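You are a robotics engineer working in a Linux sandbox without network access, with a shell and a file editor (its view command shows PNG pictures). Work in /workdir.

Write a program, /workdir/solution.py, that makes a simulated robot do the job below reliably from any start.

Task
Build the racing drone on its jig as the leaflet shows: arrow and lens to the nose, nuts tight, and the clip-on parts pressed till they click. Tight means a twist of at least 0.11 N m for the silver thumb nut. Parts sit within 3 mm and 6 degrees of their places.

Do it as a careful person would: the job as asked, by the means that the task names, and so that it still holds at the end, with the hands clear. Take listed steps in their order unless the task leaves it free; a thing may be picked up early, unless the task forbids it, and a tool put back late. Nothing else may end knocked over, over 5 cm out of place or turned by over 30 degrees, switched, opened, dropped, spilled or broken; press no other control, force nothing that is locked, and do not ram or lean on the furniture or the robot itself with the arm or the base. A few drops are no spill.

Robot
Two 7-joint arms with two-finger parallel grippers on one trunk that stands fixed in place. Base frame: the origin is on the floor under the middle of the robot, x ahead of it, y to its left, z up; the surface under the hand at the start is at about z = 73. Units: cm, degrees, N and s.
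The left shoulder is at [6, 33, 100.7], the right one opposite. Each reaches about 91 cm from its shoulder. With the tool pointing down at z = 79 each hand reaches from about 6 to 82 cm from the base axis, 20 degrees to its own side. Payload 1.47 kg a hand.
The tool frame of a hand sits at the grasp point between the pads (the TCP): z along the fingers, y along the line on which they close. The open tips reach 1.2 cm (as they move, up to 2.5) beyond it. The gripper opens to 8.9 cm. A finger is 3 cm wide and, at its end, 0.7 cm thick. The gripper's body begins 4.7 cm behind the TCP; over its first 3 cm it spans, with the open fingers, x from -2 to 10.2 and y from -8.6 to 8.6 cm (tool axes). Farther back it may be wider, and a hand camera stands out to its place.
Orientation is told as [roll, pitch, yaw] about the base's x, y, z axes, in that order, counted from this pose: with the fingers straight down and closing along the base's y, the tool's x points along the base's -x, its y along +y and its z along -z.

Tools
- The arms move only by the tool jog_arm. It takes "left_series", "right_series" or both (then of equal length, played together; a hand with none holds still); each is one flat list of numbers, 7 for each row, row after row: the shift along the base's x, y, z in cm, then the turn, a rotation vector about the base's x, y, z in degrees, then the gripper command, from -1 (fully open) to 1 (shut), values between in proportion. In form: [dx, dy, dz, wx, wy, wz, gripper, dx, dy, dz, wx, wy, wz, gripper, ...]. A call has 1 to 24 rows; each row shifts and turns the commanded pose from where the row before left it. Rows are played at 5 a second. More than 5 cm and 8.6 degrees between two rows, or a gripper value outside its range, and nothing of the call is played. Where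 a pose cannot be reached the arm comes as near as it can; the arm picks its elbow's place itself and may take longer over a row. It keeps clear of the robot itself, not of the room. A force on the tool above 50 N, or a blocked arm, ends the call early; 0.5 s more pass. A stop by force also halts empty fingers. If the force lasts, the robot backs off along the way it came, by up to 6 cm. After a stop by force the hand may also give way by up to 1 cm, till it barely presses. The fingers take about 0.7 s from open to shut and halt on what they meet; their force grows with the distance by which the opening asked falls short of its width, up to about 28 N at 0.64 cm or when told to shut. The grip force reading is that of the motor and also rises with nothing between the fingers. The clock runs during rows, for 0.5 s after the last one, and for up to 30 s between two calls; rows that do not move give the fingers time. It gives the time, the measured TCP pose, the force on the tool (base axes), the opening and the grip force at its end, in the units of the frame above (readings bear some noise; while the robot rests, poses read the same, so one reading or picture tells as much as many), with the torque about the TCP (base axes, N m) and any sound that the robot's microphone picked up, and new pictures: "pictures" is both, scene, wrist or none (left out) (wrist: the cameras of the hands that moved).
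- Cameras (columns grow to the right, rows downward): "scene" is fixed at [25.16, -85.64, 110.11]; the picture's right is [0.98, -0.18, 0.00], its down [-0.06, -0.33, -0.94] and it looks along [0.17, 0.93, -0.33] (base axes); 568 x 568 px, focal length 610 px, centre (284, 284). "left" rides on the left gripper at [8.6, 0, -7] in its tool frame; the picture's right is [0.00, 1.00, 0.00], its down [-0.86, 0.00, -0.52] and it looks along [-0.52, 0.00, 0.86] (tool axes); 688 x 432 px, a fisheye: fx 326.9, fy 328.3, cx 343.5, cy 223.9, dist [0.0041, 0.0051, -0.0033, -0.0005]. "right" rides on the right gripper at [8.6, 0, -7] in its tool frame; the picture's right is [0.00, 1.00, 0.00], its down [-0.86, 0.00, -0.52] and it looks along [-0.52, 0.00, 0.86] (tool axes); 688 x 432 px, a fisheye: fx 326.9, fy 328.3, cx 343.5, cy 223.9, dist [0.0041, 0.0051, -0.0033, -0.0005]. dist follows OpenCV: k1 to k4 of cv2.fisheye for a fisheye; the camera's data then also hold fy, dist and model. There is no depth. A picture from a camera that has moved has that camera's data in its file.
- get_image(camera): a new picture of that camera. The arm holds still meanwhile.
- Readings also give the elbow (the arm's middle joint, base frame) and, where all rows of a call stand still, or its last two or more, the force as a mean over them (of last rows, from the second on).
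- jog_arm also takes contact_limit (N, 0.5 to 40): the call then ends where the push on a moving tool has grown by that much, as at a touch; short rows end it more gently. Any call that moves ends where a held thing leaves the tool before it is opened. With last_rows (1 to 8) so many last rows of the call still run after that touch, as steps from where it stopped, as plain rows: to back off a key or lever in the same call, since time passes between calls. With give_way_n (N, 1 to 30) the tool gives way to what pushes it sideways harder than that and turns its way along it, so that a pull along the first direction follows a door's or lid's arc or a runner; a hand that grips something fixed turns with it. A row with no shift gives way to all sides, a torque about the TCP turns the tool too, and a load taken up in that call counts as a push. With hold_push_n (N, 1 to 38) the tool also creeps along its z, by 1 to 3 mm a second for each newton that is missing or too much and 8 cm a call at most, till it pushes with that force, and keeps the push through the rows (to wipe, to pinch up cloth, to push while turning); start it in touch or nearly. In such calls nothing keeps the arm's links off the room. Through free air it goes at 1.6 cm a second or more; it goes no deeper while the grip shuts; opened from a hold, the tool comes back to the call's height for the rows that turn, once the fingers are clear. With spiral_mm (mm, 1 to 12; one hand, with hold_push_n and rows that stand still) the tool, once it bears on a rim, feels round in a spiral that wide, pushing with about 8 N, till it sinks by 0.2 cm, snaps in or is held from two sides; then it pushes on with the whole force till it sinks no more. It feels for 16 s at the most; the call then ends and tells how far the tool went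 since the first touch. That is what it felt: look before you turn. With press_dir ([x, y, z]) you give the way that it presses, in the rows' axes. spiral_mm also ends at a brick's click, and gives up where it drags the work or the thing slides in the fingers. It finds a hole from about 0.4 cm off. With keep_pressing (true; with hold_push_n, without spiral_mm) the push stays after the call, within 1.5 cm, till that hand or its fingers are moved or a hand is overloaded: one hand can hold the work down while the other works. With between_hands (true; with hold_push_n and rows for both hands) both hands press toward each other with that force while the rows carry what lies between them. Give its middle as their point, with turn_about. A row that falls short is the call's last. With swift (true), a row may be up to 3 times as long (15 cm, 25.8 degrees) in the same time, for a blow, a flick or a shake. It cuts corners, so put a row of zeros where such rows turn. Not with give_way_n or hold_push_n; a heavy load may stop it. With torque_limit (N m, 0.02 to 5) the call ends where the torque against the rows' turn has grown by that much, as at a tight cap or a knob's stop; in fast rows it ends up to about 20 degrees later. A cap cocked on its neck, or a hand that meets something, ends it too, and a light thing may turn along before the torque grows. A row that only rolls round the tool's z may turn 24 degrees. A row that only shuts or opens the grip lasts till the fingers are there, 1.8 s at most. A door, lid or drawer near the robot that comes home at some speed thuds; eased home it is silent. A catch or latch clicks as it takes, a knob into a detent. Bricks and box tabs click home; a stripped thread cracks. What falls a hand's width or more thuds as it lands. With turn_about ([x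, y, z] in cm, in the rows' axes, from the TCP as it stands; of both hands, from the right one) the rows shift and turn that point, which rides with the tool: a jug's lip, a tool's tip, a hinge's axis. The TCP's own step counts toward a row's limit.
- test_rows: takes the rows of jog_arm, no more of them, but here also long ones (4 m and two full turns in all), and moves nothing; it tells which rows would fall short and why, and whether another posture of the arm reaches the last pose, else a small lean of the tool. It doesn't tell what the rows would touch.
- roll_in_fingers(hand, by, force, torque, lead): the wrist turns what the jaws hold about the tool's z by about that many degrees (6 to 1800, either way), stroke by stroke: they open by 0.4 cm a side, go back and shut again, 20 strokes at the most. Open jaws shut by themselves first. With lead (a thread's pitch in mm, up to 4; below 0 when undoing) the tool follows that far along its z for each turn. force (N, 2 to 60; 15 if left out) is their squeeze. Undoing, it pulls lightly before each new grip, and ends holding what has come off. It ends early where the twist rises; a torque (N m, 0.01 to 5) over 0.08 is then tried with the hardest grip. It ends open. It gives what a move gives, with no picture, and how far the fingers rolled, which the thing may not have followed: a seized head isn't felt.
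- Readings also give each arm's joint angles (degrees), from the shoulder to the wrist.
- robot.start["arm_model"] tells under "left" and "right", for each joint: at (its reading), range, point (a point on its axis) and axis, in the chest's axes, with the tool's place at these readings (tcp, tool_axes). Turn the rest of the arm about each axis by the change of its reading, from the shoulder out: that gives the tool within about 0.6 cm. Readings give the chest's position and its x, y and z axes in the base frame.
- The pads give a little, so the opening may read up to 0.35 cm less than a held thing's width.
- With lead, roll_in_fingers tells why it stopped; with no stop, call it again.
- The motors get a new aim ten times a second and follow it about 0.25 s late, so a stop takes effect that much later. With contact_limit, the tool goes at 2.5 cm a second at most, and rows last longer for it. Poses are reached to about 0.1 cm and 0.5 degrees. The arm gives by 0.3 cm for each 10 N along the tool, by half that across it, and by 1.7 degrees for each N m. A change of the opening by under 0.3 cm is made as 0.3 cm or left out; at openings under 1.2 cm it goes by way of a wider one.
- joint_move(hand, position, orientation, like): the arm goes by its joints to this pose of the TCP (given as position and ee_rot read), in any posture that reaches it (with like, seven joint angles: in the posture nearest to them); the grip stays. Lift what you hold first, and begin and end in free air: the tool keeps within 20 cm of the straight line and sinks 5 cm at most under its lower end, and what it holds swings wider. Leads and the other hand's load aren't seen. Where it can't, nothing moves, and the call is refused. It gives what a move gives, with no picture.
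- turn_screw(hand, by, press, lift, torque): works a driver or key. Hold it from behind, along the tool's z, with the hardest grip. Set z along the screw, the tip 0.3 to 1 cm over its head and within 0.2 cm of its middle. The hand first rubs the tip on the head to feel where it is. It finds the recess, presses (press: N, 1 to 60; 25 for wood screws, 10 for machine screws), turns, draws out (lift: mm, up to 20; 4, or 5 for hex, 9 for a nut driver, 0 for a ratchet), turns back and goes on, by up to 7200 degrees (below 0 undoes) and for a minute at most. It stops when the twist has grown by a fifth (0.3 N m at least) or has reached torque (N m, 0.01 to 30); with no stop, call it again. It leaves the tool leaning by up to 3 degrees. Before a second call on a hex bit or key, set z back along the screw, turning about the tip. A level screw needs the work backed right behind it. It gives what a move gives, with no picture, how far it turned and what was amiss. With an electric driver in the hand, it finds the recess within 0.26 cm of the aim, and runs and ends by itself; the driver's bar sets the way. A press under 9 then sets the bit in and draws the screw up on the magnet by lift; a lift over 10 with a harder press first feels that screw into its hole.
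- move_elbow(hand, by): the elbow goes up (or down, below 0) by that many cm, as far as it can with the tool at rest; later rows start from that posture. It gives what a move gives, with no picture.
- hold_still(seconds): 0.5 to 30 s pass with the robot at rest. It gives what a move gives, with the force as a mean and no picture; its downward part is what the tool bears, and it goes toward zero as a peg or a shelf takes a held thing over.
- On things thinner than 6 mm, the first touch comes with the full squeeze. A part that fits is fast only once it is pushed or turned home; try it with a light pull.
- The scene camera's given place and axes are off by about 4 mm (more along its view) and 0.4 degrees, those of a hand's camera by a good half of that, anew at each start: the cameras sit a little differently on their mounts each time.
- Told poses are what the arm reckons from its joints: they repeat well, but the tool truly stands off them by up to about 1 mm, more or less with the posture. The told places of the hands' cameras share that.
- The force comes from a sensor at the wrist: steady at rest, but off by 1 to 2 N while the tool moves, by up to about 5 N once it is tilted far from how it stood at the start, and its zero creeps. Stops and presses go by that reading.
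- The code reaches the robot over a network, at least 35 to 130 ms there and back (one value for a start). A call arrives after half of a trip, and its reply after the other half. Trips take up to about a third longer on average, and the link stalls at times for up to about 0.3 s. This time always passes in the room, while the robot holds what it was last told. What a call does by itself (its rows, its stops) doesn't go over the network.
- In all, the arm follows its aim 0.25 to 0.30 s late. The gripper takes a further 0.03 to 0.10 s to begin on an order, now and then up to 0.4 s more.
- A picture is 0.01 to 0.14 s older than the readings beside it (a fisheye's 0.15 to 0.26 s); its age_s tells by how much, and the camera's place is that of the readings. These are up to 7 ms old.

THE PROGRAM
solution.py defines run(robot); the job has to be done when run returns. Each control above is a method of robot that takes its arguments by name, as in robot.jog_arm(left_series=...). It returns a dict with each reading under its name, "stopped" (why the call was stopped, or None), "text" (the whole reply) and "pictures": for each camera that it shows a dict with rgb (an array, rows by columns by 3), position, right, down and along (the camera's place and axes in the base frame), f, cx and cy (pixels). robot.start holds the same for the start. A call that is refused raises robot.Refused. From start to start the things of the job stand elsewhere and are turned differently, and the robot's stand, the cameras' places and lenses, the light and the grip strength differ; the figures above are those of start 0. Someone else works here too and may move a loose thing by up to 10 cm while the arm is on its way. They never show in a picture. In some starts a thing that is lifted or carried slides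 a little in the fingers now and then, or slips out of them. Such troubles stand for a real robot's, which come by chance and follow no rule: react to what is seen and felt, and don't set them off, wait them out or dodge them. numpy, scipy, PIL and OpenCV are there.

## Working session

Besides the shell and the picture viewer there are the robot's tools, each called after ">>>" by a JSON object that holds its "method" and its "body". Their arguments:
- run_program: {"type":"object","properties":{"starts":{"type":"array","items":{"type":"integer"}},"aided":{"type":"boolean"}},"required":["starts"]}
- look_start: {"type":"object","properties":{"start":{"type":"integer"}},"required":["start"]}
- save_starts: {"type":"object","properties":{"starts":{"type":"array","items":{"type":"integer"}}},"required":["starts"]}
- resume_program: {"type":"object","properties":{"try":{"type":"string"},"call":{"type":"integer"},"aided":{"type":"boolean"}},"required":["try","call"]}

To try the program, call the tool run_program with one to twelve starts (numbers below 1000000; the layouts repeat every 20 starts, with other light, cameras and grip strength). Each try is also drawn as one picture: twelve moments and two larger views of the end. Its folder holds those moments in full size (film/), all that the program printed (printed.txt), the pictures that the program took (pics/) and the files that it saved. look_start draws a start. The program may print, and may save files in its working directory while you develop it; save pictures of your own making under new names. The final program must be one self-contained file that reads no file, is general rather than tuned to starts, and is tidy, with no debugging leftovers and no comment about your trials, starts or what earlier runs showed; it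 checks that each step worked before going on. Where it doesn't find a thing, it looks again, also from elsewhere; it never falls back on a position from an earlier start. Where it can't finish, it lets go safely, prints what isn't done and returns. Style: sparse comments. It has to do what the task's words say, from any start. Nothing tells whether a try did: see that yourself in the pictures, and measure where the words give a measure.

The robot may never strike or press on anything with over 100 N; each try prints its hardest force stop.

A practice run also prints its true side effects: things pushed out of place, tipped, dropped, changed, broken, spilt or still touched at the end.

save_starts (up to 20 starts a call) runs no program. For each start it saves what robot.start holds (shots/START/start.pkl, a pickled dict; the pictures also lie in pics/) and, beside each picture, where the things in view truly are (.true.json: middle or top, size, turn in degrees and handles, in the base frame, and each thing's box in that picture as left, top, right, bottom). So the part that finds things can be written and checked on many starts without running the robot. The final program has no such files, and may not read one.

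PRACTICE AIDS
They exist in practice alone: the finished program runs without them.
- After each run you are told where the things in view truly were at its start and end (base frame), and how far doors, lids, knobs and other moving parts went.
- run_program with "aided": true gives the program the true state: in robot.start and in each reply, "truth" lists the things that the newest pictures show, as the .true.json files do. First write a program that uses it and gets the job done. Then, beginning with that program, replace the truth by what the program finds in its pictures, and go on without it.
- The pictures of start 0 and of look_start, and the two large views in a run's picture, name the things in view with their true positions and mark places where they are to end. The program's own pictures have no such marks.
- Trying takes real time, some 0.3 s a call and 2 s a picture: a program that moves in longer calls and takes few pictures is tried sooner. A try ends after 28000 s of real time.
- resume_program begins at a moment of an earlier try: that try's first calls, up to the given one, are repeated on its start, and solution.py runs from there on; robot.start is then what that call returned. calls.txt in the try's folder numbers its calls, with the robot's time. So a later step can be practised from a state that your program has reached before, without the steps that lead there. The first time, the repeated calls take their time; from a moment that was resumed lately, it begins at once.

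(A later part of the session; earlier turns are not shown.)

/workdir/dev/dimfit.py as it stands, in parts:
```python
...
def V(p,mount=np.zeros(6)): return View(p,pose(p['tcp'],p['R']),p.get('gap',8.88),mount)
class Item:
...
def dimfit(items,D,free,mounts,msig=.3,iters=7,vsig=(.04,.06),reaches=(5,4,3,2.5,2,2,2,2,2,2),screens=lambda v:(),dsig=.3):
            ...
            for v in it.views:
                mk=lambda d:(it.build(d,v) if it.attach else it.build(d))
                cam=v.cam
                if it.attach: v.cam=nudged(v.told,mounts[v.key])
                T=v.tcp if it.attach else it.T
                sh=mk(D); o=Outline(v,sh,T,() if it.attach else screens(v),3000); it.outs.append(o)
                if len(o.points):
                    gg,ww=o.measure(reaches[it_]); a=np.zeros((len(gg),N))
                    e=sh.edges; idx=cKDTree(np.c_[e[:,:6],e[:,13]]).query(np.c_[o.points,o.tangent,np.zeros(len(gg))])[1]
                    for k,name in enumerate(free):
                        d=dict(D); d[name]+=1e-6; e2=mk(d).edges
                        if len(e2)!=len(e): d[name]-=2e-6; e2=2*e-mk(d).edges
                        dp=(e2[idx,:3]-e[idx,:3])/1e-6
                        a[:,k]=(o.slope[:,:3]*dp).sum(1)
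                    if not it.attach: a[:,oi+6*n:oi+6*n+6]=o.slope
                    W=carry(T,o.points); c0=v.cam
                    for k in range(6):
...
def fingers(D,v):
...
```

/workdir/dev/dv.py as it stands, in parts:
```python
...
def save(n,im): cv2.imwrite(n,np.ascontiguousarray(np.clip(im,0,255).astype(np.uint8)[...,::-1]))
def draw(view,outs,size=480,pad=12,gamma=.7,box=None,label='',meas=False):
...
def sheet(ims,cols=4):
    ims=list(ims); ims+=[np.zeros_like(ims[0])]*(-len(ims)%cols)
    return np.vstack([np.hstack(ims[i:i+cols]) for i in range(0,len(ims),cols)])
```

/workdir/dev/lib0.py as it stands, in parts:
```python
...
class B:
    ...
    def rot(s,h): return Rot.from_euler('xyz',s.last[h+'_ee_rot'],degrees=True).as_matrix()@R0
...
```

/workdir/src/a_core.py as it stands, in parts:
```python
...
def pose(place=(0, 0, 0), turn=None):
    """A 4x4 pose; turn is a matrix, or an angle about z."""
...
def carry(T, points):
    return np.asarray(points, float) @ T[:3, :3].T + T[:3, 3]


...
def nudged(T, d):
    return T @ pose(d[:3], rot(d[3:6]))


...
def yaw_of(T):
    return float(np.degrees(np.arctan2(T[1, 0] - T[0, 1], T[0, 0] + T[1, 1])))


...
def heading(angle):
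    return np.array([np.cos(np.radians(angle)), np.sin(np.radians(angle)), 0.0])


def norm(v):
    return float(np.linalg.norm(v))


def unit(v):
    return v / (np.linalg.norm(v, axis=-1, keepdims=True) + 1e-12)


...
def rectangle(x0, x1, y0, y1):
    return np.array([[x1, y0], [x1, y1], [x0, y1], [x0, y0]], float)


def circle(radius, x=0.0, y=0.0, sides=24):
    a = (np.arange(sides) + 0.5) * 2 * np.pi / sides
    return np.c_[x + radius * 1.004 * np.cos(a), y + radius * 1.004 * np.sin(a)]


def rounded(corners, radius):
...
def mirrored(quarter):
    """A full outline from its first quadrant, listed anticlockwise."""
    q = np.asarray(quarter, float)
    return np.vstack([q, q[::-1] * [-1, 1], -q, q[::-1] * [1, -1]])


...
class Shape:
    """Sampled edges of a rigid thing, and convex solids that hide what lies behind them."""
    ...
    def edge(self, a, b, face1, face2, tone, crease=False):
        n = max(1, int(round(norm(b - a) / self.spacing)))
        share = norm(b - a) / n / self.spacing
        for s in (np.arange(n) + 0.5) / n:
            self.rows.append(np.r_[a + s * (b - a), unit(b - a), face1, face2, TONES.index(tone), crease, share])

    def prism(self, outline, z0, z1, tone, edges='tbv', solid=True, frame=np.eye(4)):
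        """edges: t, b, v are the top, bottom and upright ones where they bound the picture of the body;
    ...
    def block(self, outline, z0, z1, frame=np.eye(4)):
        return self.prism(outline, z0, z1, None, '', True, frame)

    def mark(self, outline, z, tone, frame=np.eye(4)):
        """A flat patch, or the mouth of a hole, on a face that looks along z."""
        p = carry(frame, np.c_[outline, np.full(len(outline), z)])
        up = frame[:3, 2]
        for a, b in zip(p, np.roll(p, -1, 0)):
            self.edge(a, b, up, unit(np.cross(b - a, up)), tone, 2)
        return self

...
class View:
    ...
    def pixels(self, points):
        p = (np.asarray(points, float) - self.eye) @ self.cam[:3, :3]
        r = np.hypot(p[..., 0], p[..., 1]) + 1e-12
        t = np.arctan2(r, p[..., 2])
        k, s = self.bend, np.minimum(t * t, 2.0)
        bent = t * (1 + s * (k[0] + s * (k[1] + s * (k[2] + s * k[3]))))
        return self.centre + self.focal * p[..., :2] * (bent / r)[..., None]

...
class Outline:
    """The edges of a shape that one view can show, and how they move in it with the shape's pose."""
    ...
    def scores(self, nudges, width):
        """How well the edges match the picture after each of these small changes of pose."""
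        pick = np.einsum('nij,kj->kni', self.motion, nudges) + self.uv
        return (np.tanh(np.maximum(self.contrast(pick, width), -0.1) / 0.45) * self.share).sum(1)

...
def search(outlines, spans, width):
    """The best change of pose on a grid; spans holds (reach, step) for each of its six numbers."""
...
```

```bash
cd /workdir/dev; head -c 900 /workdir/shots/0/pics/000_scene.true.json
```

```text
{"time_s": 0.0, "things": [{"name": "red motor arm", "centre": [34.0, 32.0, 74.5], "size": [11.3, 2.8, 3.1], "yaw": -77.0, "tilt": 0, "foot_top_z": [73.0, 76.1], "box": [213, 251, 239, 269]}, {"name": "blue motor arm", "centre": [38.4, -20.7, 74.5], "size": [11.3, 2.8, 3.1], "yaw": 179.0, "tilt": 0, "foot_top_z": [73.0, 76.1], "box": [252, 365, 343, 394]}, {"name": "red motor arm", "centre": [75.0, 40.7, 74.5], "size": [11.3, 2.8, 3.1], "yaw": -65.0, "tilt": 0, "foot_top_z": [73.0, 76.1], "box": [383, 231, 406, 241]}, {"name": "blue motor arm", "centre": [40.9, 0.9, 74.5], "size": [11.3, 2.8, 3.1], "yaw": -178.0, "tilt": 0, "foot_top_z": [73.0, 76.1], "box": [250, 301, 322, 323]}, {"name": "gold clamp plate", "centre": [57.9, 29.1, 74.3], "size": [6.8, 6.8, 0.3], "yaw": -107.0, "tilt": 0, "foot_top_z": [74.2, 74.5], "box": [325, 246, 360, 258]}, {"name": "green speed board", "centre": [6
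```

```bash
cd /workdir/dev; cat >> dv.py <<'E'
def truth(start):
    T={}
    for f in sorted(glob.glob('/workdir/shots/%d/pics/*.true.json'%(start%20))):
        for x in json.load(open(f))['things']:
            if 'centre' in x: T[(x['name'],tuple(x['centre']))]=x
    return list(T.values())
E
cat > s2.py <<'E'
from dimfit import *
ps=pickle.load(open('/workdir/runs/004_start0/pics.pkl','rb'))
for x in truth(0): print(x['name'],x['centre'],x['size'],x['yaw'],x['tilt'],x['foot_top_z'])
for s in range(20): print(s,len(truth(s)),sorted({x['foot_top_z'][0] for x in truth(s)}),end='; ')
print()
for i,p in enumerate(ps): print(i,p['tag'],np.round(p['position'],0),end='; ')
E
python s2.py
```

```text
red motor arm [34.0, 32.0, 74.5] [11.3, 2.8, 3.1] -77.0 0 [73.0, 76.1]
blue motor arm [38.4, -20.7, 74.5] [11.3, 2.8, 3.1] 179.0 0 [73.0, 76.1]
red motor arm [75.0, 40.7, 74.5] [11.3, 2.8, 3.1] -65.0 0 [73.0, 76.1]
blue motor arm [40.9, 0.9, 74.5] [11.3, 2.8, 3.1] -178.0 0 [73.0, 76.1]
gold clamp plate [57.9, 29.1, 74.3] [6.8, 6.8, 0.3] -107.0 0 [74.2, 74.5]
green speed board [66.2, 39.9, 73.4] [4.1, 4.1, 0.8] 169.0 0 [73.0, 73.8]
purple flight board [47.5, 30.3, 73.4] [4.1, 4.1, 0.8] -33.0 0 [73.0, 73.8]
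drone top deck [44.7, -13.0, 74.7] [6.8, 8.4, 3.5] -179.0 0 [73.0, 76.5]
orange camera pod [32.7, 14.6, 74.3] [2.6, 3.0, 2.7] 37.0 0 [73.0, 75.7]
green antenna mount [32.0, 20.6, 73.9] [1.8, 1.8, 6.0] -174.0 92 [72.8, 74.9]
silver thumb nut [33.7, 9.7, 73.6] [1.8, 1.8, 1.3] -15.0 0 [73.0, 74.3]
silver thumb nut [51.8, -0.3, 73.6] [1.8, 1.8, 1.3] 22.0 0 [73.0, 74.3]
silver thumb nut [52.5, -12.0, 73.6] [1.8, 1.8, 1.3] 124.0 0 [73.0, 74.3]
silver thumb nut [64.9, -5.7, 73.6] [1.8, 1.8, 1.3] 76.0 0 [73.0, 74.3]
yellow clip-in battery [63.0, 14.2, 74.6] [2.9, 7.4, 3.2] -165.0 0 [73.0, 76.2]
red quick-release propeller [44.3, 45.9, 73.8] [11.4, 10.6, 1.6] -14.0 0 [73.0, 74.6]
0 16 [72.8, 73.0, 74.2]; 1 16 [72.8, 73.0, 74.2]; 2 16 [72.8, 73.0, 74.2]; 3 16 [72.8, 73.0, 74.2]; 4 16 [72.8, 73.0, 74.2]; 5 16 [72.8, 73.0, 74.2]; 6 16 [72.8, 73.0, 74.2]; 7 16 [72.8, 73.0, 74.2]; 8 16 [72.8, 73.0, 74.2]; 9 16 [72.8, 73.0, 74.2]; 10 16 [72.8, 73.0, 74.2]; 11 16 [72.8, 73.0, 74.2]; 12 16 [72.8, 73.0, 74.2]; 13 16 [72.8, 73.0, 74.2]; 14 16 [72.8, 73.0, 74.2]; 15 16 [72.8, 73.0, 74.2]; 16 16 [72.8, 73.0, 74.2]; 17 16 [72.8, 73.0, 74.2]; 18 16 [72.8, 73.0, 74.2]; 19 16 [73.0, 74.2]; 
0 jig [48. 15. 96.]; 1 jig [38. 15. 92.]; 2 jig [32. 15. 87.]; 3 jig [38. 25. 88.]; 4 jig [41. 28. 88.]; 5 jig [41. 28. 88.]; 6 jig [41. 28. 88.]; 7 jig [41. 28. 88.]; 8 jig [37. 15. 95.]; 9 jig [38.  5. 88.]; 10 jig [46.  1. 88.]; 11 arm [34. 32. 89.]; 12 arm [27. 32. 86.]; 13 arm [25. 40. 83.]; 14 flight [47. 30. 88.]; 15 flight [40. 30. 86.]; 16 flight [39. 39. 82.]; 17 gold [58. 29. 89.]; 18 gold [51. 29. 86.]; 19 gold [49. 38. 83.]; 20 speed [62. 40. 90.]; 21 speed [59. 40. 85.]; 22 speed [57. 46. 84.]; 23 prop [44. 46. 89.]; 24 prop [37. 46. 86.]; 25 prop [36. 51. 84.]; 26 ant [32. 21. 89.]; 27 ant [25.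 21. 86.]; 28 ant [24. 31. 82.]; 29 pod [33. 15. 89.]; 30 pod [26. 15. 86.]; 31 pod [25. 27. 81.]; 32 batt [49. 19. 91.]; 33 batt [49. 18. 91.]; 34 batt [56. 27. 82.]; 35 deck [ 45. -13.  90.]; 36 deck [ 37. -13.  87.]; 37 deck [ 37. -26.  82.]; 38 deck [ 38. -26.  82.]; 39 nut [ 52. -12.  89.]; 40 nut [ 45. -12.  86.]; 41 nut [ 45. -24.  81.]; 42 nut [ 45. -25.  81.]; 43 barm [ 38. -21.  90.]; 44 barm [ 31. -21.  87.]; 45 barm [ 30. -32.  82.]; 46 barm [ 30. -32.  82.]; 
```

```bash
cd /workdir/dev; cat > s2.py <<'E'
from dimfit import *
ps=pickle.load(open('/workdir/runs/004_start0/pics.pkl','rb'))
C={'arm':(34,32,74,7),'flight':(47.5,30.3,73.4,3.5),'gold':(57.9,29.1,74.3,5),'prop':(44.35,46.7,74,7),'ant':(32,20.6,73.9,4),'pod':(32.7,14.6,74.3,3),'batt':(63,14.2,74.6,5),'deck':(44.7,-13,74.7,6),'nut':(52.5,-12,73.6,1.7),'barm':(38.4,-20.7,74,7)}
ims=[]
for i in (11,13,45,14,16,17,19,23,25,26,28,29,31,33,34,35,37,39,41,40):
    p=ps[i]; v=V(p); c=np.array(C[p['tag']]); u=v.pixels(c[:3]); r=c[3]*327/norm(c[:3]-v.eye)
    ims.append(draw(v,[],300,0,.7,[u-r,u+r],'%d %s'%(i,p['tag'])))
save('/workdir/view/a.png',sheet(ims,5))
E
python s2.py
```

```text
(no output)
```

View /workdir/view/a.png

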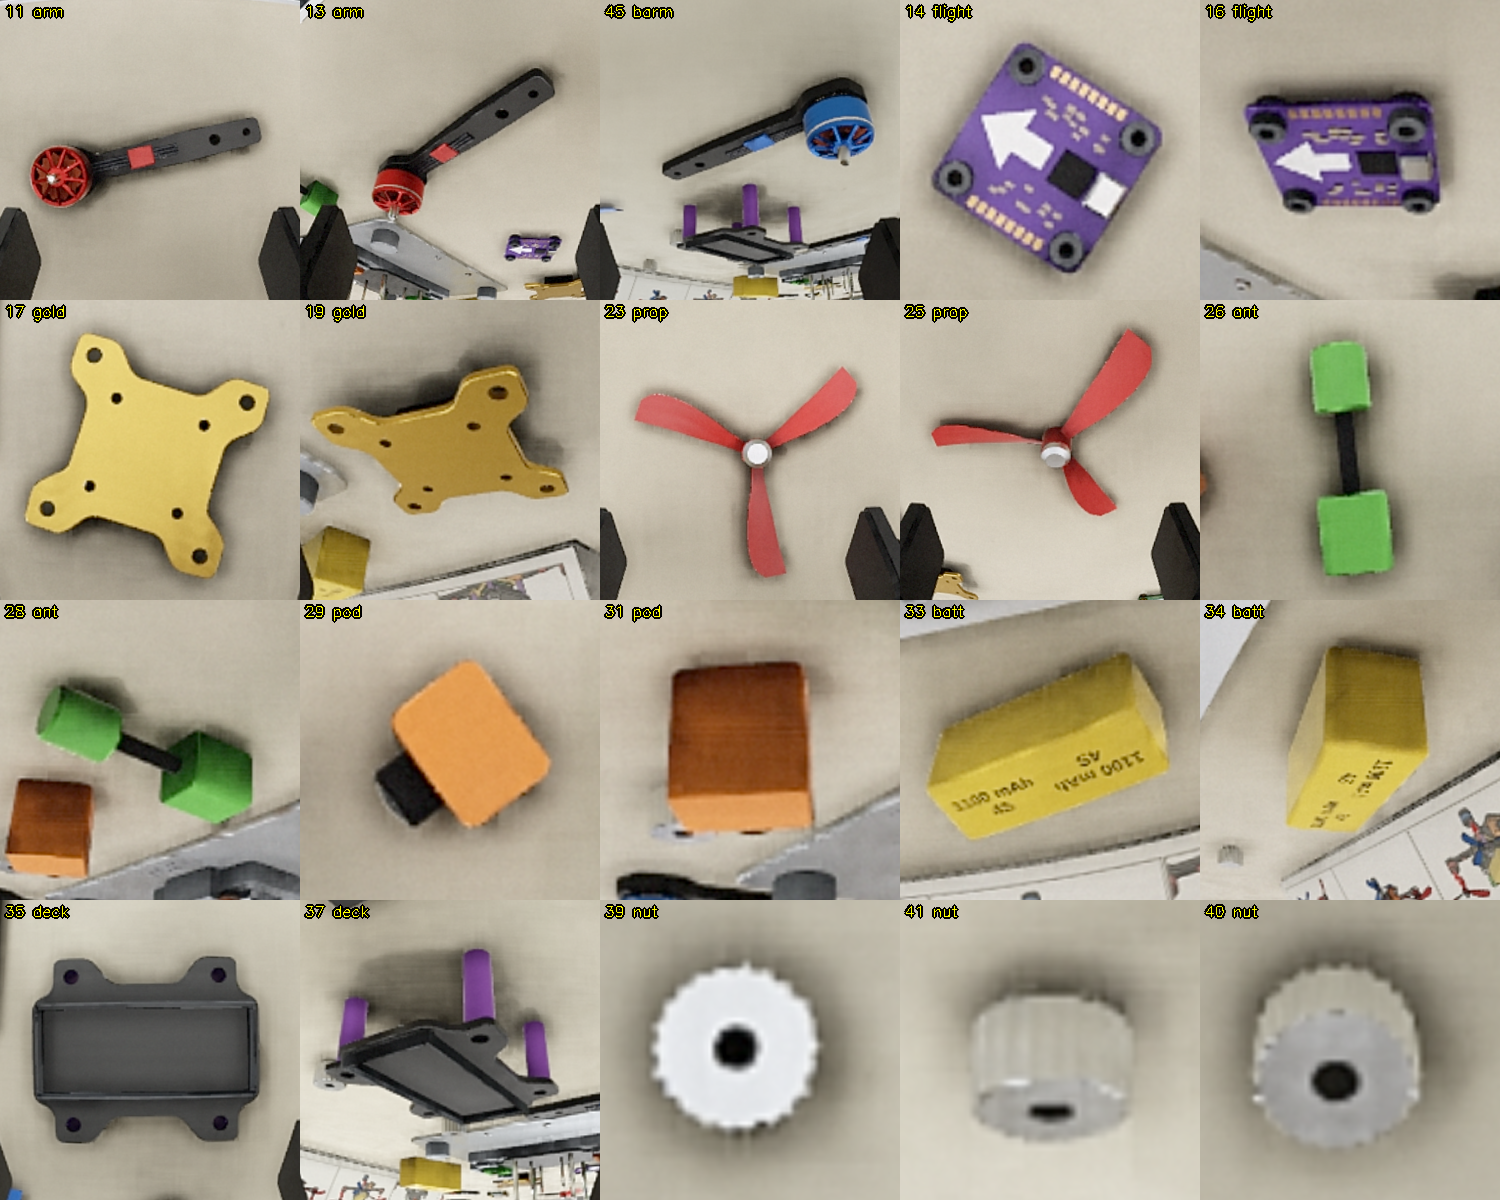

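```bash
cd /workdir/dev; python - <<'E'
from dv import *
s=pickle.load(open('/workdir/shots/0/start.pkl','rb'))
print(s['arm_model']['left']['range'],s['arm_model']['right']['range'])
for f in ('005','006'):
    ps=pickle.load(open('/workdir/runs/%s_start0/pics.pkl'%f,'rb'))
    print([(i,p['hand'][0],p['tag'],p.get('gap')) for i,p in enumerate(ps)])
E
cat fit1.py
```

```text
[[-175.0, 175.0], [-116.0, 118.0], [-175.0, 175.0], [-3.0, 181.0], [-175.0, 175.0], [-95.0, 178.0], [-175.0, 175.0]] [[-175.0, 175.0], [-116.0, 118.0], [-175.0, 175.0], [-3.0, 181.0], [-175.0, 175.0], [-95.0, 178.0], [-175.0, 175.0]]
[(0, 'l', 'gap', 8.88), (1, 'l', 'gap', 6.99), (2, 'l', 'gap', 6.0), (3, 'l', 'gap', 5.01), (4, 'l', 'gap', 3.99), (5, 'l', 'gap', 3.0), (6, 'l', 'gap', 2.01), (7, 'l', 'gap', 1.41), (8, 'l', 'gap', 0.0), (9, 's', '', None), (10, 's', '', None), (11, 's', '', None)]
[(0, 'l', 'arm above', 2.55), (1, 'l', 'arm at', 2.55), (2, 'l', 'arm grip', 1.47), (3, 'l', 'arm up', 1.47), (4, 'l', 'arm hover', 1.47), (5, 'l', 'gold above', 6.0), (6, 'l', 'gold at', 6.0), (7, 'l', 'gold grip', 5.49), (8, 'l', 'gold up', 5.49), (9, 'l', 'gold hover', 5.49), (10, 'l', 'flight above', 5.28), (11, 'l', 'flight at', 5.28), (12, 'l', 'flight grip', 4.11), (13, 'l', 'flight up', 4.08), (14, 'l', 'flight hover', 4.08), (15, 'l', 'speed above', 5.31), (16, 'l', 'speed at', 5.31), (17, 'l', 'speed grip', 4.08), (18, 'l', 'speed up', 4.08), (19, 'l', 'speed hover', 4.08), (20, 'l', 'prop above', 2.64), (21, 'l', 'prop at', 2.64), (22, 'l', 'prop grip', 0.0), (23, 'l', 'prop up', 0.0), (24, 'l', 'pod above', 3.81), (25, 'l', 'pod at', 3.81), (26, 'l', 'pod grip', 2.61), (27, 'l', 'pod up', 2.61), (28, 'l', 'ant above', 3.0), (29, 'l', 'ant at', 3.0), (30, 'l', 'ant grip', 1.8), (31, 'l', 'ant up',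 1.8), (32, 'r', 'deck above', 6.09), (33, 'r', 'deck at', 6.09), (34, 'r', 'deck grip', 5.49), (35, 'r', 'deck up', 5.49), (36, 'r', 'deck hover', 5.49), (37, 'r', 'nut above', 3.0), (38, 'r', 'nut at', 3.0), (39, 'r', 'nut grip', 1.77), (40, 'r', 'nut up', 1.77), (41, 'r', 'nut hover', 1.77), (42, 'r', 'batt above', 4.05), (43, 'r', 'batt at', 4.05), (44, 'r', 'batt grip', 0.0), (45, 'r', 'batt up', 0.0)]
from dimfit import *
P=pickle.load(open('/workdir/runs/004_start0/pics.pkl','rb')); G=pickle.load(open('/workdir/runs/005_start0/pics.pkl','rb'))
c=np.load('/workdir/dev/c0.npy')
JV=[V(P[i]) for i in (0,1,2,3,4,6,8,9,10)]; FV=[V(G[i]) for i in (0,2,4,6,7)]
for v in JV+FV: v.key='left'
D=dict(ft=0,pw=1.5,p0=.15,pr=.3,py=0,p1=.2,fw=1.6,fr=.4,f1=.7,zp=1.65,bw=10,zb=.3,rr=1.1,rx=8,zr=1.65,sx=2.5,sy=9,zs=.4,L=7.5,n=2.0,x2=4.2,x1=3.35,w=3.45,ox=5.85,oa=1.05,ob=1.35,gx=5.85,ga=.95,t=.25,zk=2.15)
M={'left':c}
items=[Item(jig,JV,pose((48.5,13.05,73),180),[1,1,.02,.01,.01,3]),Item(fingers,FV,np.eye(4),[1]*6,True)]
D0=dict(D)
dimfit(items,D,[k for k in D if k not in ('py',)],M,screens=lambda v:[(fingers(D0,v),v.tcp,.15)],iters=8)
print(M,items[0].T[:3,3],yaw_of(items[0].T))
for v in JV: print(v.off)
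ims=[draw(JV[i],[items[0].outs[i]],640) for i in (0,3,8)]+[draw(FV[i],[items[1].outs[i]],640,box=[[200,240],[400,360]]) for i in (0,2,4)]
save('/workdir/view/a.png',sheet(ims,3))
pickle.dump((D,M),open('/workdir/dev/fit1.pkl','wb'))
```

```bash
cd /workdir/dev; cat > s2.py <<'E'
from dimfit import *
ps=pickle.load(open('/workdir/runs/006_start0/pics.pkl','rb'))
ims=[]
for i in (3,4,8,9,13,14,18,19,21,27,31,35,36,40,41):
    p=ps[i]; v=V(p)
    ims.append(draw(v,[],300,0,.6,[[343-125,150],[343+125,400]],'%d %s'%(i,p['tag'])))
save('/workdir/view/a.png',sheet(ims,5))
E
python s2.py
```

```text
(no output)
```

View /workdir/view/a.png

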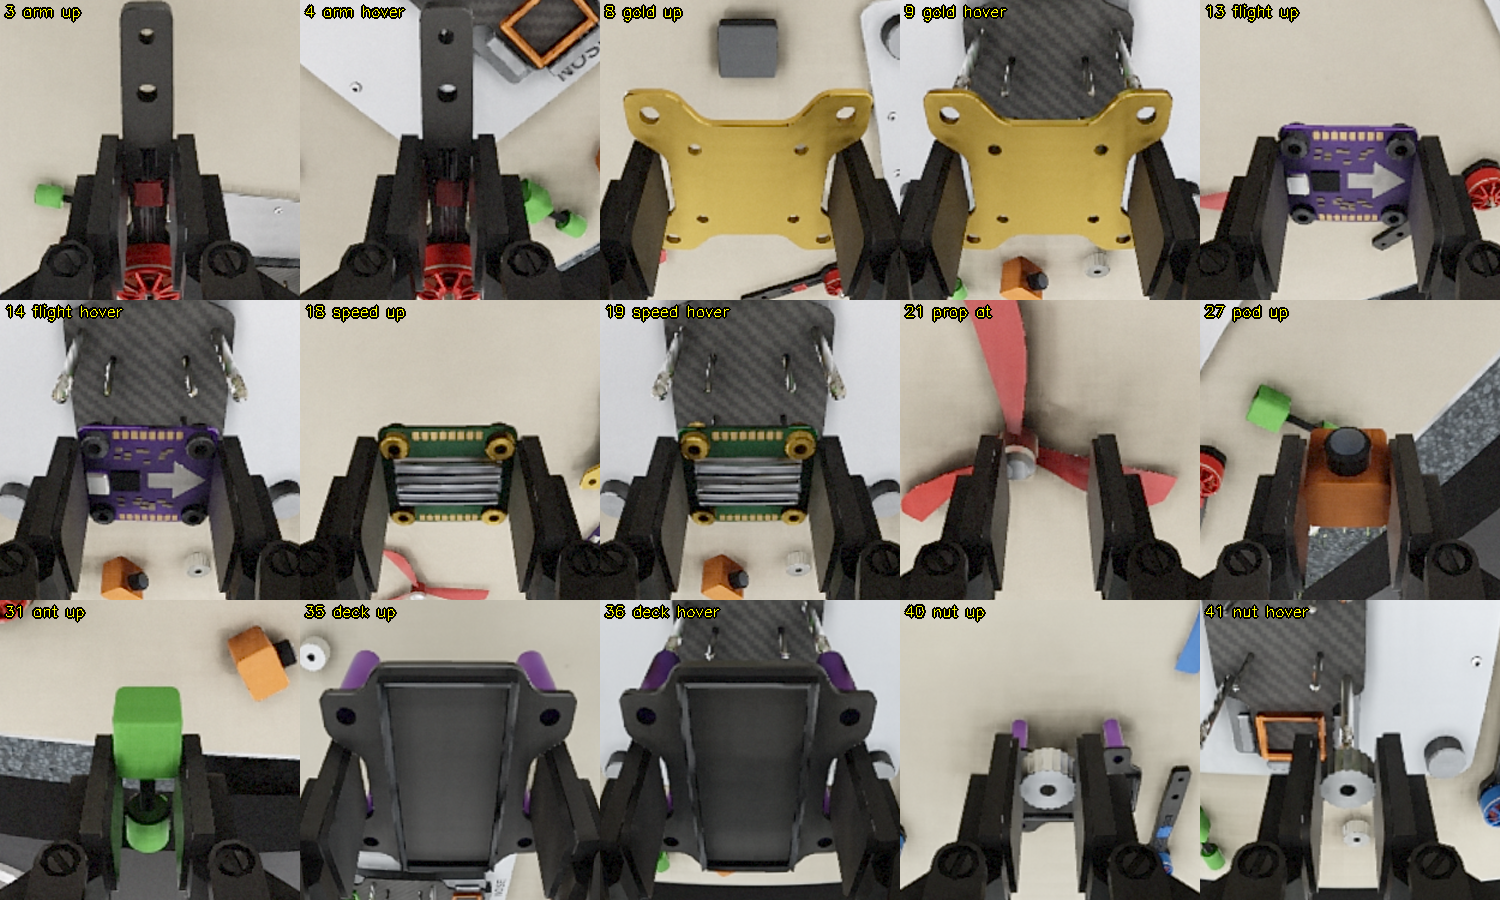

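```bash
cd /workdir/dev; cat > parts.py <<'E'
from dimfit import *
FD,FM=pickle.load(open('/workdir/dev/fit1.pkl','rb'))
def arm(D,tone='red'):
    s=Shape(); t=D['t']; m=D['m']
    side=[[D['x0'],-D['w0']],[D['x1'],-D['w1']],[D['x2'],-D['w2']]]
    o=np.array(side+[[x,-y] for x,y in side[::-1]])
    o=np.vstack([rounded(o,.35)[:4],o[1:5],rounded(o,.35)[-4:]])
    n=len(s.rows); s.prism(o,0,t,'dark'); s.rows=[r for r in s.rows if r[0]<D['x2']-.3]
    s.prism(circle(D['pr'],m),0,t,'dark','b')
    s.prism(circle(D['br'],m),D['b0'],D['b1'],tone,'tbv')
    s.block(circle(1.3,m),t,D['b0'])
    s.mark(circle(.28,0,0,16),t,'any'); s.mark(circle(.2,-D['h'],0,12),t,'any')
    s.prism(rectangle(D['t0'],D['t1'],-D['tw'],D['tw']),t,D['tz'],tone,'tb')
    s.block(circle(.3,m,0,6),D['b1'],3.1)
    return s
DA=dict(t=.5,m=7.48,x0=-2.4,w0=.65,x1=1.4,w1=.735,x2=6.0,w2=.65,pr=1.4,br=1.4,b0=1.0,b1=2.2,h=1.66,t0=3.1,t1=4.25,tw=.5,tz=.7)
def star(D):
    q=np.array([[D['a'],D['b']],[D['c'],D['d']],[D['c'],D['e']]]); return mirrored(np.vstack([q,q[::-1,::-1]]))
def gold(D):
    s=Shape(); s.prism(rounded(star(D),D['r']),0,D['t'],'yellow','tbv',False)
    s.block(rectangle(-2.35,2.35,-2.35,2.35),0,D['t'])
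    for a,b in CORNERS:
        s.block(rectangle(*sorted((a*2.1,a*3.2)),*sorted((b*2.1,b*3.2))),0,D['t'])
        s.mark(circle(D['r1'],a*D['p'],b*D['p'],16),D['t'],'any'); s.mark(circle(D['r2'],a*D['q'],b*D['q'],12),D['t'],'any')
    return s
DG=dict(a=2.4,b=1.2,c=3.4,d=2.1,e=3.1,r=.3,t=.3,r1=.28,r2=.2,p=2.7,q=1.525)
def board(D,tone):
    s=Shape(); s.prism(rounded(rectangle(-D['w'],D['w'],-D['w'],D['w']),D['r']),D['z0'],D['z1'],tone)
    for a,b in CORNERS:
        x,y=a*D['q'],b*D['q']
        s.prism(circle(D['gr'],x,y,16),D['z1'],D['gz'],'dark' if tone=='purple' else 'orange','tbv')
        s.mark(circle(D['hr'],x,y,12),D['gz'],'dark')
        s.block(circle(D['gr'],x,y,8),0,D['z0'])
    if tone=='purple':
        s.mark([[D['a0'],0],[D['a1'],D['aw']],[D['a1'],D['sw']],[D['a2'],D['sw']],[D['a2'],-D['sw']],[D['a1'],-D['sw']],[D['a1'],-D['aw']]],D['z1'],'bright')
    else: s.block(rectangle(-1.7,1.7,-1,1),.5,.8)
    return s
DB=dict(w=2.05,r=.3,z0=.3,z1=.5,q=1.525,gr=.42,gz=.7,hr=.19,a0=1.8,a1=.85,aw=.7,sw=.28,a2=-.1)
def pod(D):
    s=Shape(); s.prism(rounded(rectangle(-D['a'],D['a'],-D['b'],D['b']),D['r']),0,D['h'],'orange')
    s.prism(circle(D['lr']),0,D['ll'],'dark',frame=pose((0,0,D['lz']),rot(Y*(90-D['la'])))); return s
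DP=dict(a=1.0,b=1.3,r=.2,h=2.7,lr=.6,ll=1.8,lz=1.7,la=15)
def ant(D):
    s=Shape(); s.prism(rounded(rectangle(-D['a'],D['a'],-D['a'],D['a']),D['r']),0,D['h'],'green')
    s.prism(circle(D['mr'],sides=12),D['h'],D['h0'],'dark','v'); s.prism(circle(D['hr']),D['h0'],D['h1'],'green'); return s
DN=dict(a=.9,r=.12,h=2.05,mr=.22,hr=.72,h0=4.2,h1=6.0)
def batt(D):
    return Shape().prism(rounded(rectangle(-D['a'],D['a'],-D['b'],D['b']),D['r']),0,D['h'],'yellow')
DT=dict(a=3.7,b=1.45,r=.15,h=3.2)
def nut(D):
    s=Shape(); s.prism(circle(D['r']),0,D['h'],'any','tbvc'); s.mark(circle(D['hr'],sides=16),D['h'],'dark'); return s
DU=dict(r=.88,h=1.3,hr=.25)
def deck(D):
    s=Shape(); q=[[D['L'],D['y0']],[D['x1'],D['y1']],[D['x1'],D['W']],[D['x2'],D['W']],[D['x3'],D['y3']]]
    s.prism(rounded(mirrored(q),D['r']),D['z0'],D['z1'],'dark','tbv',False)
    s.block(rectangle(-3.35,3.35,-2.4,2.4),D['z0'],D['z1']); s.block(rectangle(-4.1,4.1,-1.6,1.6),D['z0'],D['z1'])
    for a,b in CORNERS:
        s.block(rectangle(*sorted((a*2.1,a*3.3)),*sorted((b*2.1,b*3.3))),D['z0'],D['z1'])
        s.prism(circle(D['sr'],a*D['p'],b*D['p'],16),0,D['z0'],'purple','bv'); s.mark(circle(D['hr'],a*D['p'],b*D['p'],16),D['z1'],'dark')
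    a,b,t=D['ta'],D['tb'],D['tt']
    s.mark(rectangle(-a,a,-b,b),D['tz'],'any')
    for r in (rectangle(-a-t,-a,-b,b),rectangle(a,a+t,-b,b),rectangle(-a-t,a+t,b,b+t),rectangle(-a-t,a+t,-b-t,-b)): s.block(r,D['z1'],D['tz'])
    return s
DD=dict(L=4.2,y0=1.6,x1=3.4,y1=2.3,W=3.4,x2=2.1,x3=1.2,y3=2.45,r=.4,z0=2.75,z1=3.0,sr=.5,p=2.7,hr=.29,ta=3.8,tb=1.55,tt=.25,tz=3.5)
def prop(D,tone='red'):
    s=Shape()
    s.prism(circle(D['hr']),0,D['hz'],tone,'bv'); s.mark(circle(D['cr']),D['cz'],'any'); s.prism(circle(D['c0']),D['hz'],D['c1'],'any','tv')
    for k in range(3):
        F=pose(turn=120.*k); R=[1.0,2.0,3.2,4.5,5.5,D['R']]
        for side,sg in (('l',1),('t',-1)):
            p=carry(F,[[r,D['%sy%d'%(side,i)],D['%sz%d'%(side,i)]] for i,r in enumerate(R)])
            for a,b in zip(p,p[1:]): s.edge(a,b,Z,unit(np.cross(Z,b-a))*sg,tone,2)
        a,b=carry(F,[[R[-1],D[n+'y5'],D[n+'z5']] for n in 'lt']); s.edge(a,b,Z,F[:3,0],tone,2)
    return s
DR=dict(hr=.7,hz=1.1,cr=.45,cz=1.6,c0=.65,c1=1.4,R=6.3)
for i,w in enumerate((.25,.42,.6,.72,.72,.55)): DR.update({'ly%d'%i:w,'ty%d'%i:-w,'lz%d'%i:.55,'tz%d'%i:.55})
E
cat > fit2.py <<'E'
from parts import *
P=pickle.load(open('/workdir/runs/004_start0/pics.pkl','rb')); H=pickle.load(open('/workdir/runs/006_start0/pics.pkl','rb'))
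flat=[1,1,.01,.01,.01,5]
def at(c,yaw,back=0,z=73): return pose(np.array([*c,z])-back*heading(yaw),yaw)
scr=lambda v:[(fingers(FD,v),v.tcp,.1)]
def vs(L,idx):
    o=[V(L[i],FM['left'] if L[i]['hand']=='left' else np.zeros(6)) for i in idx]
    for v,i in zip(o,idx): v.key=L[i]['hand']
    return o
def held(i,j,T):
    return vs(H,[j])[0].tcp@inv(vs(H,[i])[0].tcp)@T
J={'arm':(arm,DA,at((34,32),-77,3.3),(11,12,13),(2,3),()),
 'gold':(gold,DG,at((57.9,29.1),-107,0,74.2),(17,18,19),(7,8),()),
 'flight':(lambda D:board(D,'purple'),DB,at((47.5,30.3),-123),(14,15,16),(12,13),()),
 'pod':(pod,DP,at((32.7,14.6),-53,.5),(29,30,31),(26,27),()),
 'ant':(ant,DN,None,(26,27,28),(30,31),()),
 'batt':(batt,DT,at((63,14.2),-75),(32,33,34),None,()),
 'prop':(prop,DR,None,(23,24,25),None,()),
 'deck':(deck,DD,at((44.7,-13),-89),(35,36,37,38),(34,35),()),
 'nut':(nut,DU,at((52.5,-12),0),(39,40,41,42),(39,40),())}
for name in sys.argv[1:]:
    build,D,T,idx,hand,fixed=J[name]; v=vs(P,idx); sh=build(D); sig=flat
    if name=='prop':
        T=at((44.35,46.9),0); d=search([Outline(v[0],sh,T)],[(1,.1),(1,.1),(0,0),(0,0),(0,0),(0,0)],1.5)
        c=[]
        for yaw in range(0,120,4):
            T=at((44.35,46.9),yaw); o=Outline(v[0],sh,T); d=search([o],[(1,.15),(1,.15),(0,0),(0,0),(0,0),(0,0)],2.5); c.append((o.scores(d[None],2.5)[0],nudged(T,d)))
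        T=max(c,key=lambda x:x[0])[1]
    elif name=='ant':
        c=[]
        for yaw in range(0,360,6):
            T=pose((32,20.6,73.9),rot(Z*yaw)@rot(Y*92))@pose((0,0,-3)); o=Outline(v[0],sh,T); d=search([o],[(0,0),(.6,.15),(.6,.15),(0,0),(0,0),(0,0)],2.5); c.append((o.scores(d[None],2.5)[0],nudged(T,d)))
        T=max(c,key=lambda x:x[0])[1]; sig=[.1,1,1,3,2,.3]
    else: T=nudged(T,search([Outline(x,sh,T,scr(x)) for x in v],[(.6,.1),(.6,.1),(0,0),(0,0),(0,0),(4,2)],2))
    items=[Item(build,v,T,sig)]
    if hand:
        hv=vs(H,[hand[1]]); Th=held(*hand,T); Th=nudged(Th,search([Outline(hv[0],sh,Th,scr(hv[0]))],[(.6,.1),(.6,.1),(0,0),(0,0),(0,0),(4,1)] if name!='ant' else [(0,0),(.6,.1),(.6,.1),(4,1),(0,0),(0,0)],1.5))
        items.append(Item(build,hv,Th,[.3,.3,.1,.5,.5,3] if name!='ant' else [.1,.3,.3,3,2,1]))
    M={v[0].key:FM['left'].copy() if v[0].key=='left' else np.zeros(6)}
    print(name,end=' '); dimfit(items,D,[k for k in D if k not in fixed],M,msig=.01 if v[0].key=='left' else .25,screens=scr,iters=6,reaches=(6,4,3,2.5,2,2),dsig=.3)
    print('  ',M,items[0].T[:3,3],round(yaw_of(items[0].T),1))
    ims=[draw(x,[o],380) for it in items for x,o in zip(it.views,it.outs)]
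    ims=ims[:3]+ims[-1:]
    save('/workdir/view/f_%s.png'%name,sheet(ims,4)); pickle.dump((D,M,items[0].T),open('/workdir/dev/d_%s.pkl'%name,'wb'))
E
export OMP_NUM_THREADS=1 OPENBLAS_NUM_THREADS=1
(time python fit2.py arm pod ant batt nut flight) > o1.txt 2>&1 & (time python fit2.py gold deck prop) > o2.txt 2>&1; wait; cat o1.txt o2.txt
```

```text
arm rms 0.26 t=0.532(20) m=7.444(123) x0=-2.436(122) w0=0.651(8) x1=1.495(124) w1=0.747(8) x2=5.999(299) w2=0.598(17) pr=1.456(20) br=1.333(8) b0=0.849(27) b1=2.092(27) h=1.661(300) t0=3.145(124) t1=4.253(123) tw=0.451(12) tz=0.742(33)
   {'left': array([ 0.18 , -0.184, -0.021, -0.047, -0.011,  0.181])} [33.312 35.304 73.001] -76.8
pod rms 0.25 a=0.982(11) b=1.271(10) r=0.248(35) h=2.625(25) lr=0.656(11) ll=1.879(19) lz=1.401(29) la=14.982(298)
   {'left': array([ 0.172, -0.188, -0.021, -0.046, -0.013,  0.182])} [32.395 15.142 73.002] -52.9
ant rms 0.26 a=0.885(8) r=0.270(40) h=1.903(19) mr=0.244(7) hr=0.695(9) h0=4.232(28) h1=5.930(28)
   {'left': array([ 0.179, -0.167, -0.021, -0.052, -0.011,  0.181])} [34.964 21.004 73.964] -174.5
batt rms 0.2 a=3.674(23) b=1.419(17) r=0.242(61) h=2.982(37)
   {'left': array([ 0.172, -0.19 , -0.024, -0.046, -0.013,  0.183])} [62.936 14.245 73.002] -75.2
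nut rms 0.3 r=0.865(11) h=1.431(35) hr=0.248(300)
   {'right': array([-0.009, -0.009, -0.056,  0.   , -0.005, -0.002])} [ 52.438 -12.153  73.   ] -0.2
flight rms 0.31 w=2.049(9) r=0.040(73) z0=0.395(54) z1=0.500(50) q=1.520(7) gr=0.432(5) gz=0.805(49) hr=0.191(300) a0=1.800(300) a1=0.852(300) aw=0.701(300) sw=0.278(300) a2=-0.099(300)
   {'left': array([ 0.171, -0.169, -0.024, -0.052, -0.014,  0.18 ])} [47.556 30.38  73.   ] -123.1

real	0m27.154s
user	0m26.653s
sys	0m0.223s
gold rms 0.24 a=2.384(6) b=1.147(9) c=3.369(8) d=2.070(10) e=3.193(15) r=0.385(28) t=0.291(12) r1=0.281(300) r2=0.200(300) p=2.702(300) q=1.526(300)
   {'left': array([ 0.172, -0.179, -0.017, -0.047, -0.014,  0.18 ])} [57.934 29.171 74.202] -107.4
deck rms 0.28 L=4.354(39) y0=1.781(34) x1=3.537(33) y1=2.340(24) W=3.538(32) x2=2.130(34) x3=1.189(31) y3=2.507(21) r=0.352(32) z0=2.963(30) z1=2.875(33) sr=0.461(6) p=2.747(24) hr=0.288(300) ta=3.801(300) tb=1.549(300) tt=0.251(300) tz=3.500(300)
   {'right': array([ 0.029, -0.085, -0.12 ,  0.008,  0.01 , -0.036])} [ 44.642 -13.157  73.   ] -89.2
prop rms 0.23 hr=0.701(12) hz=1.099(300) cr=0.448(300) cz=1.598(300) c0=0.673(7) c1=1.319(26) R=6.281(19) ly0=0.251(300) ty0=-0.250(300) lz0=0.552(300) tz0=0.551(300) ly1=0.410(24) ty1=-0.493(23) lz1=0.201(56) tz1=0.677(50) ly2=0.579(22) ty2=-0.716(23) lz2=0.172(32) tz2=0.704(32) ly3=0.744(30) ty3=-0.806(30) lz3=0.218(33) tz3=0.660(32) ly4=0.939(37) ty4=-0.670(38) lz4=0.264(42) tz4=0.625(36) ly5=0.675(73) ty5=-0.221(54) lz5=0.465(53) tz5=0.581(49)
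   {'left': array([ 0.18 , -0.18 , -0.018, -0.047, -0.011,  0.18 ])} [44.337 47.185 73.   ] 4.7

real	0m43.077s
user	0m42.016s
sys	0m0.267s
```

```bash
cd /workdir/dev; sed -i 's/idx=cKDTree(np.c_\[e\[:,:6\],e\[:,13\]\]).query(np.c_\[o.points,o.tangent,np.zeros(len(gg))\])\[1\]/idx=cKDTree(e[:,:6]).query(np.c_[o.points,o.tangent])[1]/' dimfit.py; grep -n cKDTree dimfit.py
sed -i "s/(32,33,34),None,())/(32,33,34),None,())/; s/(11,12,13),(2,3),())/(11,12,13),(2,3),('x2',))/; s/(35,36,37,38),(34,35),())/(35,36,37,38),(34,35),('p',))/" fit2.py
export OMP_NUM_THREADS=1 OPENBLAS_NUM_THREADS=1
(python fit2.py arm pod ant batt nut flight) > o1.txt 2>&1 & (python fit2.py gold deck prop) > o2.txt 2>&1; wait; cat o1.txt o2.txt
python - <<'E'
import cv2,numpy as np
ims=[cv2.imread('/workdir/view/f_%s.png'%n) for n in 'arm gold flight pod ant batt nut deck prop'.split()]
cv2.imwrite('/workdir/view/a.png',np.vstack(ims[:4])); cv2.imwrite('/workdir/view/b.png',np.vstack([ims[i] for i in (4,5,6,7)]))
E
```

```text
2:from scipy.spatial import cKDTree
28:                    e=sh.edges; idx=cKDTree(e[:,:6]).query(np.c_[o.points,o.tangent])[1]
arm rms 0.26 t=0.546(21) m=7.439(25) x0=-2.431(19) w0=0.646(9) x1=1.404(198) w1=0.742(9) w2=0.598(13) pr=1.453(20) br=1.332(8) b0=0.857(27) b1=2.098(28) h=1.667(21) t0=3.142(30) t1=4.250(26) tw=0.451(12) tz=0.754(33)
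   {'left': array([ 0.18 , -0.184, -0.02 , -0.047, -0.011,  0.181])} [33.308 35.304 73.001] -76.8
pod rms 0.25 a=0.982(11) b=1.271(10) r=0.248(35) h=2.625(25) lr=0.656(11) ll=1.879(19) lz=1.401(29) la=14.982(298)
   {'left': array([ 0.172, -0.188, -0.021, -0.046, -0.013,  0.182])} [32.395 15.142 73.002] -52.9
ant rms 0.26 a=0.885(8) r=0.270(40) h=1.903(19) mr=0.244(7) hr=0.695(9) h0=4.232(28) h1=5.930(28)
   {'left': array([ 0.179, -0.167, -0.021, -0.052, -0.011,  0.181])} [34.964 21.004 73.964] -174.5
batt rms 0.2 a=3.674(23) b=1.419(17) r=0.242(61) h=2.982(37)
   {'left': array([ 0.172, -0.19 , -0.024, -0.046, -0.013,  0.183])} [62.936 14.245 73.002] -75.2
nut rms 0.3 r=0.859(15) h=1.434(36) hr=0.252(12)
   {'right': array([-0.007, -0.008, -0.026,  0.003, -0.004, -0.002])} [ 52.435 -12.155  73.   ] -0.3
flight rms 0.26 w=2.041(10) r=0.305(40) z0=0.365(56) z1=0.513(52) q=1.519(7) gr=0.425(7) gz=0.813(51) hr=0.194(6) a0=1.823(28) a1=0.787(12) aw=0.828(24) sw=0.317(11) a2=-0.008(15)
   {'left': array([ 0.173, -0.166, -0.021, -0.053, -0.014,  0.18 ])} [47.554 30.384 73.   ] -123.0
gold rms 0.22 a=2.387(8) b=1.198(25) c=3.376(10) d=2.016(24) e=3.199(21) r=0.650(79) t=0.283(13) r1=0.280(5) r2=0.202(6) p=2.699(7) q=1.526(6)
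   {'left': array([ 0.172, -0.18 , -0.019, -0.047, -0.014,  0.18 ])} [57.937 29.17  74.202] -107.4
deck rms 0.26 L=4.184(8) y0=1.702(25) x1=3.390(9) y1=2.245(26) W=3.388(9) x2=2.067(24) x3=1.159(27) y3=2.392(7) r=0.294(29) z0=2.826(15) z1=3.093(15) sr=0.455(5) hr=0.285(5) ta=3.755(8) tb=1.504(4) tt=0.251(300) tz=3.367(15)
   {'right': array([ 0.109, -0.13 ,  0.189, -0.178,  0.048,  0.011])} [ 44.59  -13.056  73.001] -89.2
prop rms 0.22 hr=0.684(17) hz=1.099(300) cr=0.456(10) cz=1.639(42) c0=0.660(11) c1=1.381(47) R=6.274(23) ly0=0.254(26) ty0=-0.286(28) lz0=0.329(65) tz0=0.641(56) ly1=0.359(39) ty1=-0.516(40) lz1=0.237(47) tz1=0.720(48) ly2=0.520(60) ty2=-0.780(61) lz2=0.206(44) tz2=0.732(43) ly3=0.658(84) ty3=-0.887(82) lz3=0.253(45) tz3=0.688(44) ly4=0.836(103) ty4=-0.765(97) lz4=0.297(51) tz4=0.655(46) ly5=0.669(124) ty5=-0.308(112) lz5=0.477(58) tz5=0.607(55)
   {'left': array([ 0.181, -0.178, -0.017, -0.047, -0.011,  0.18 ])} [44.326 47.187 73.   ] 5.7
```

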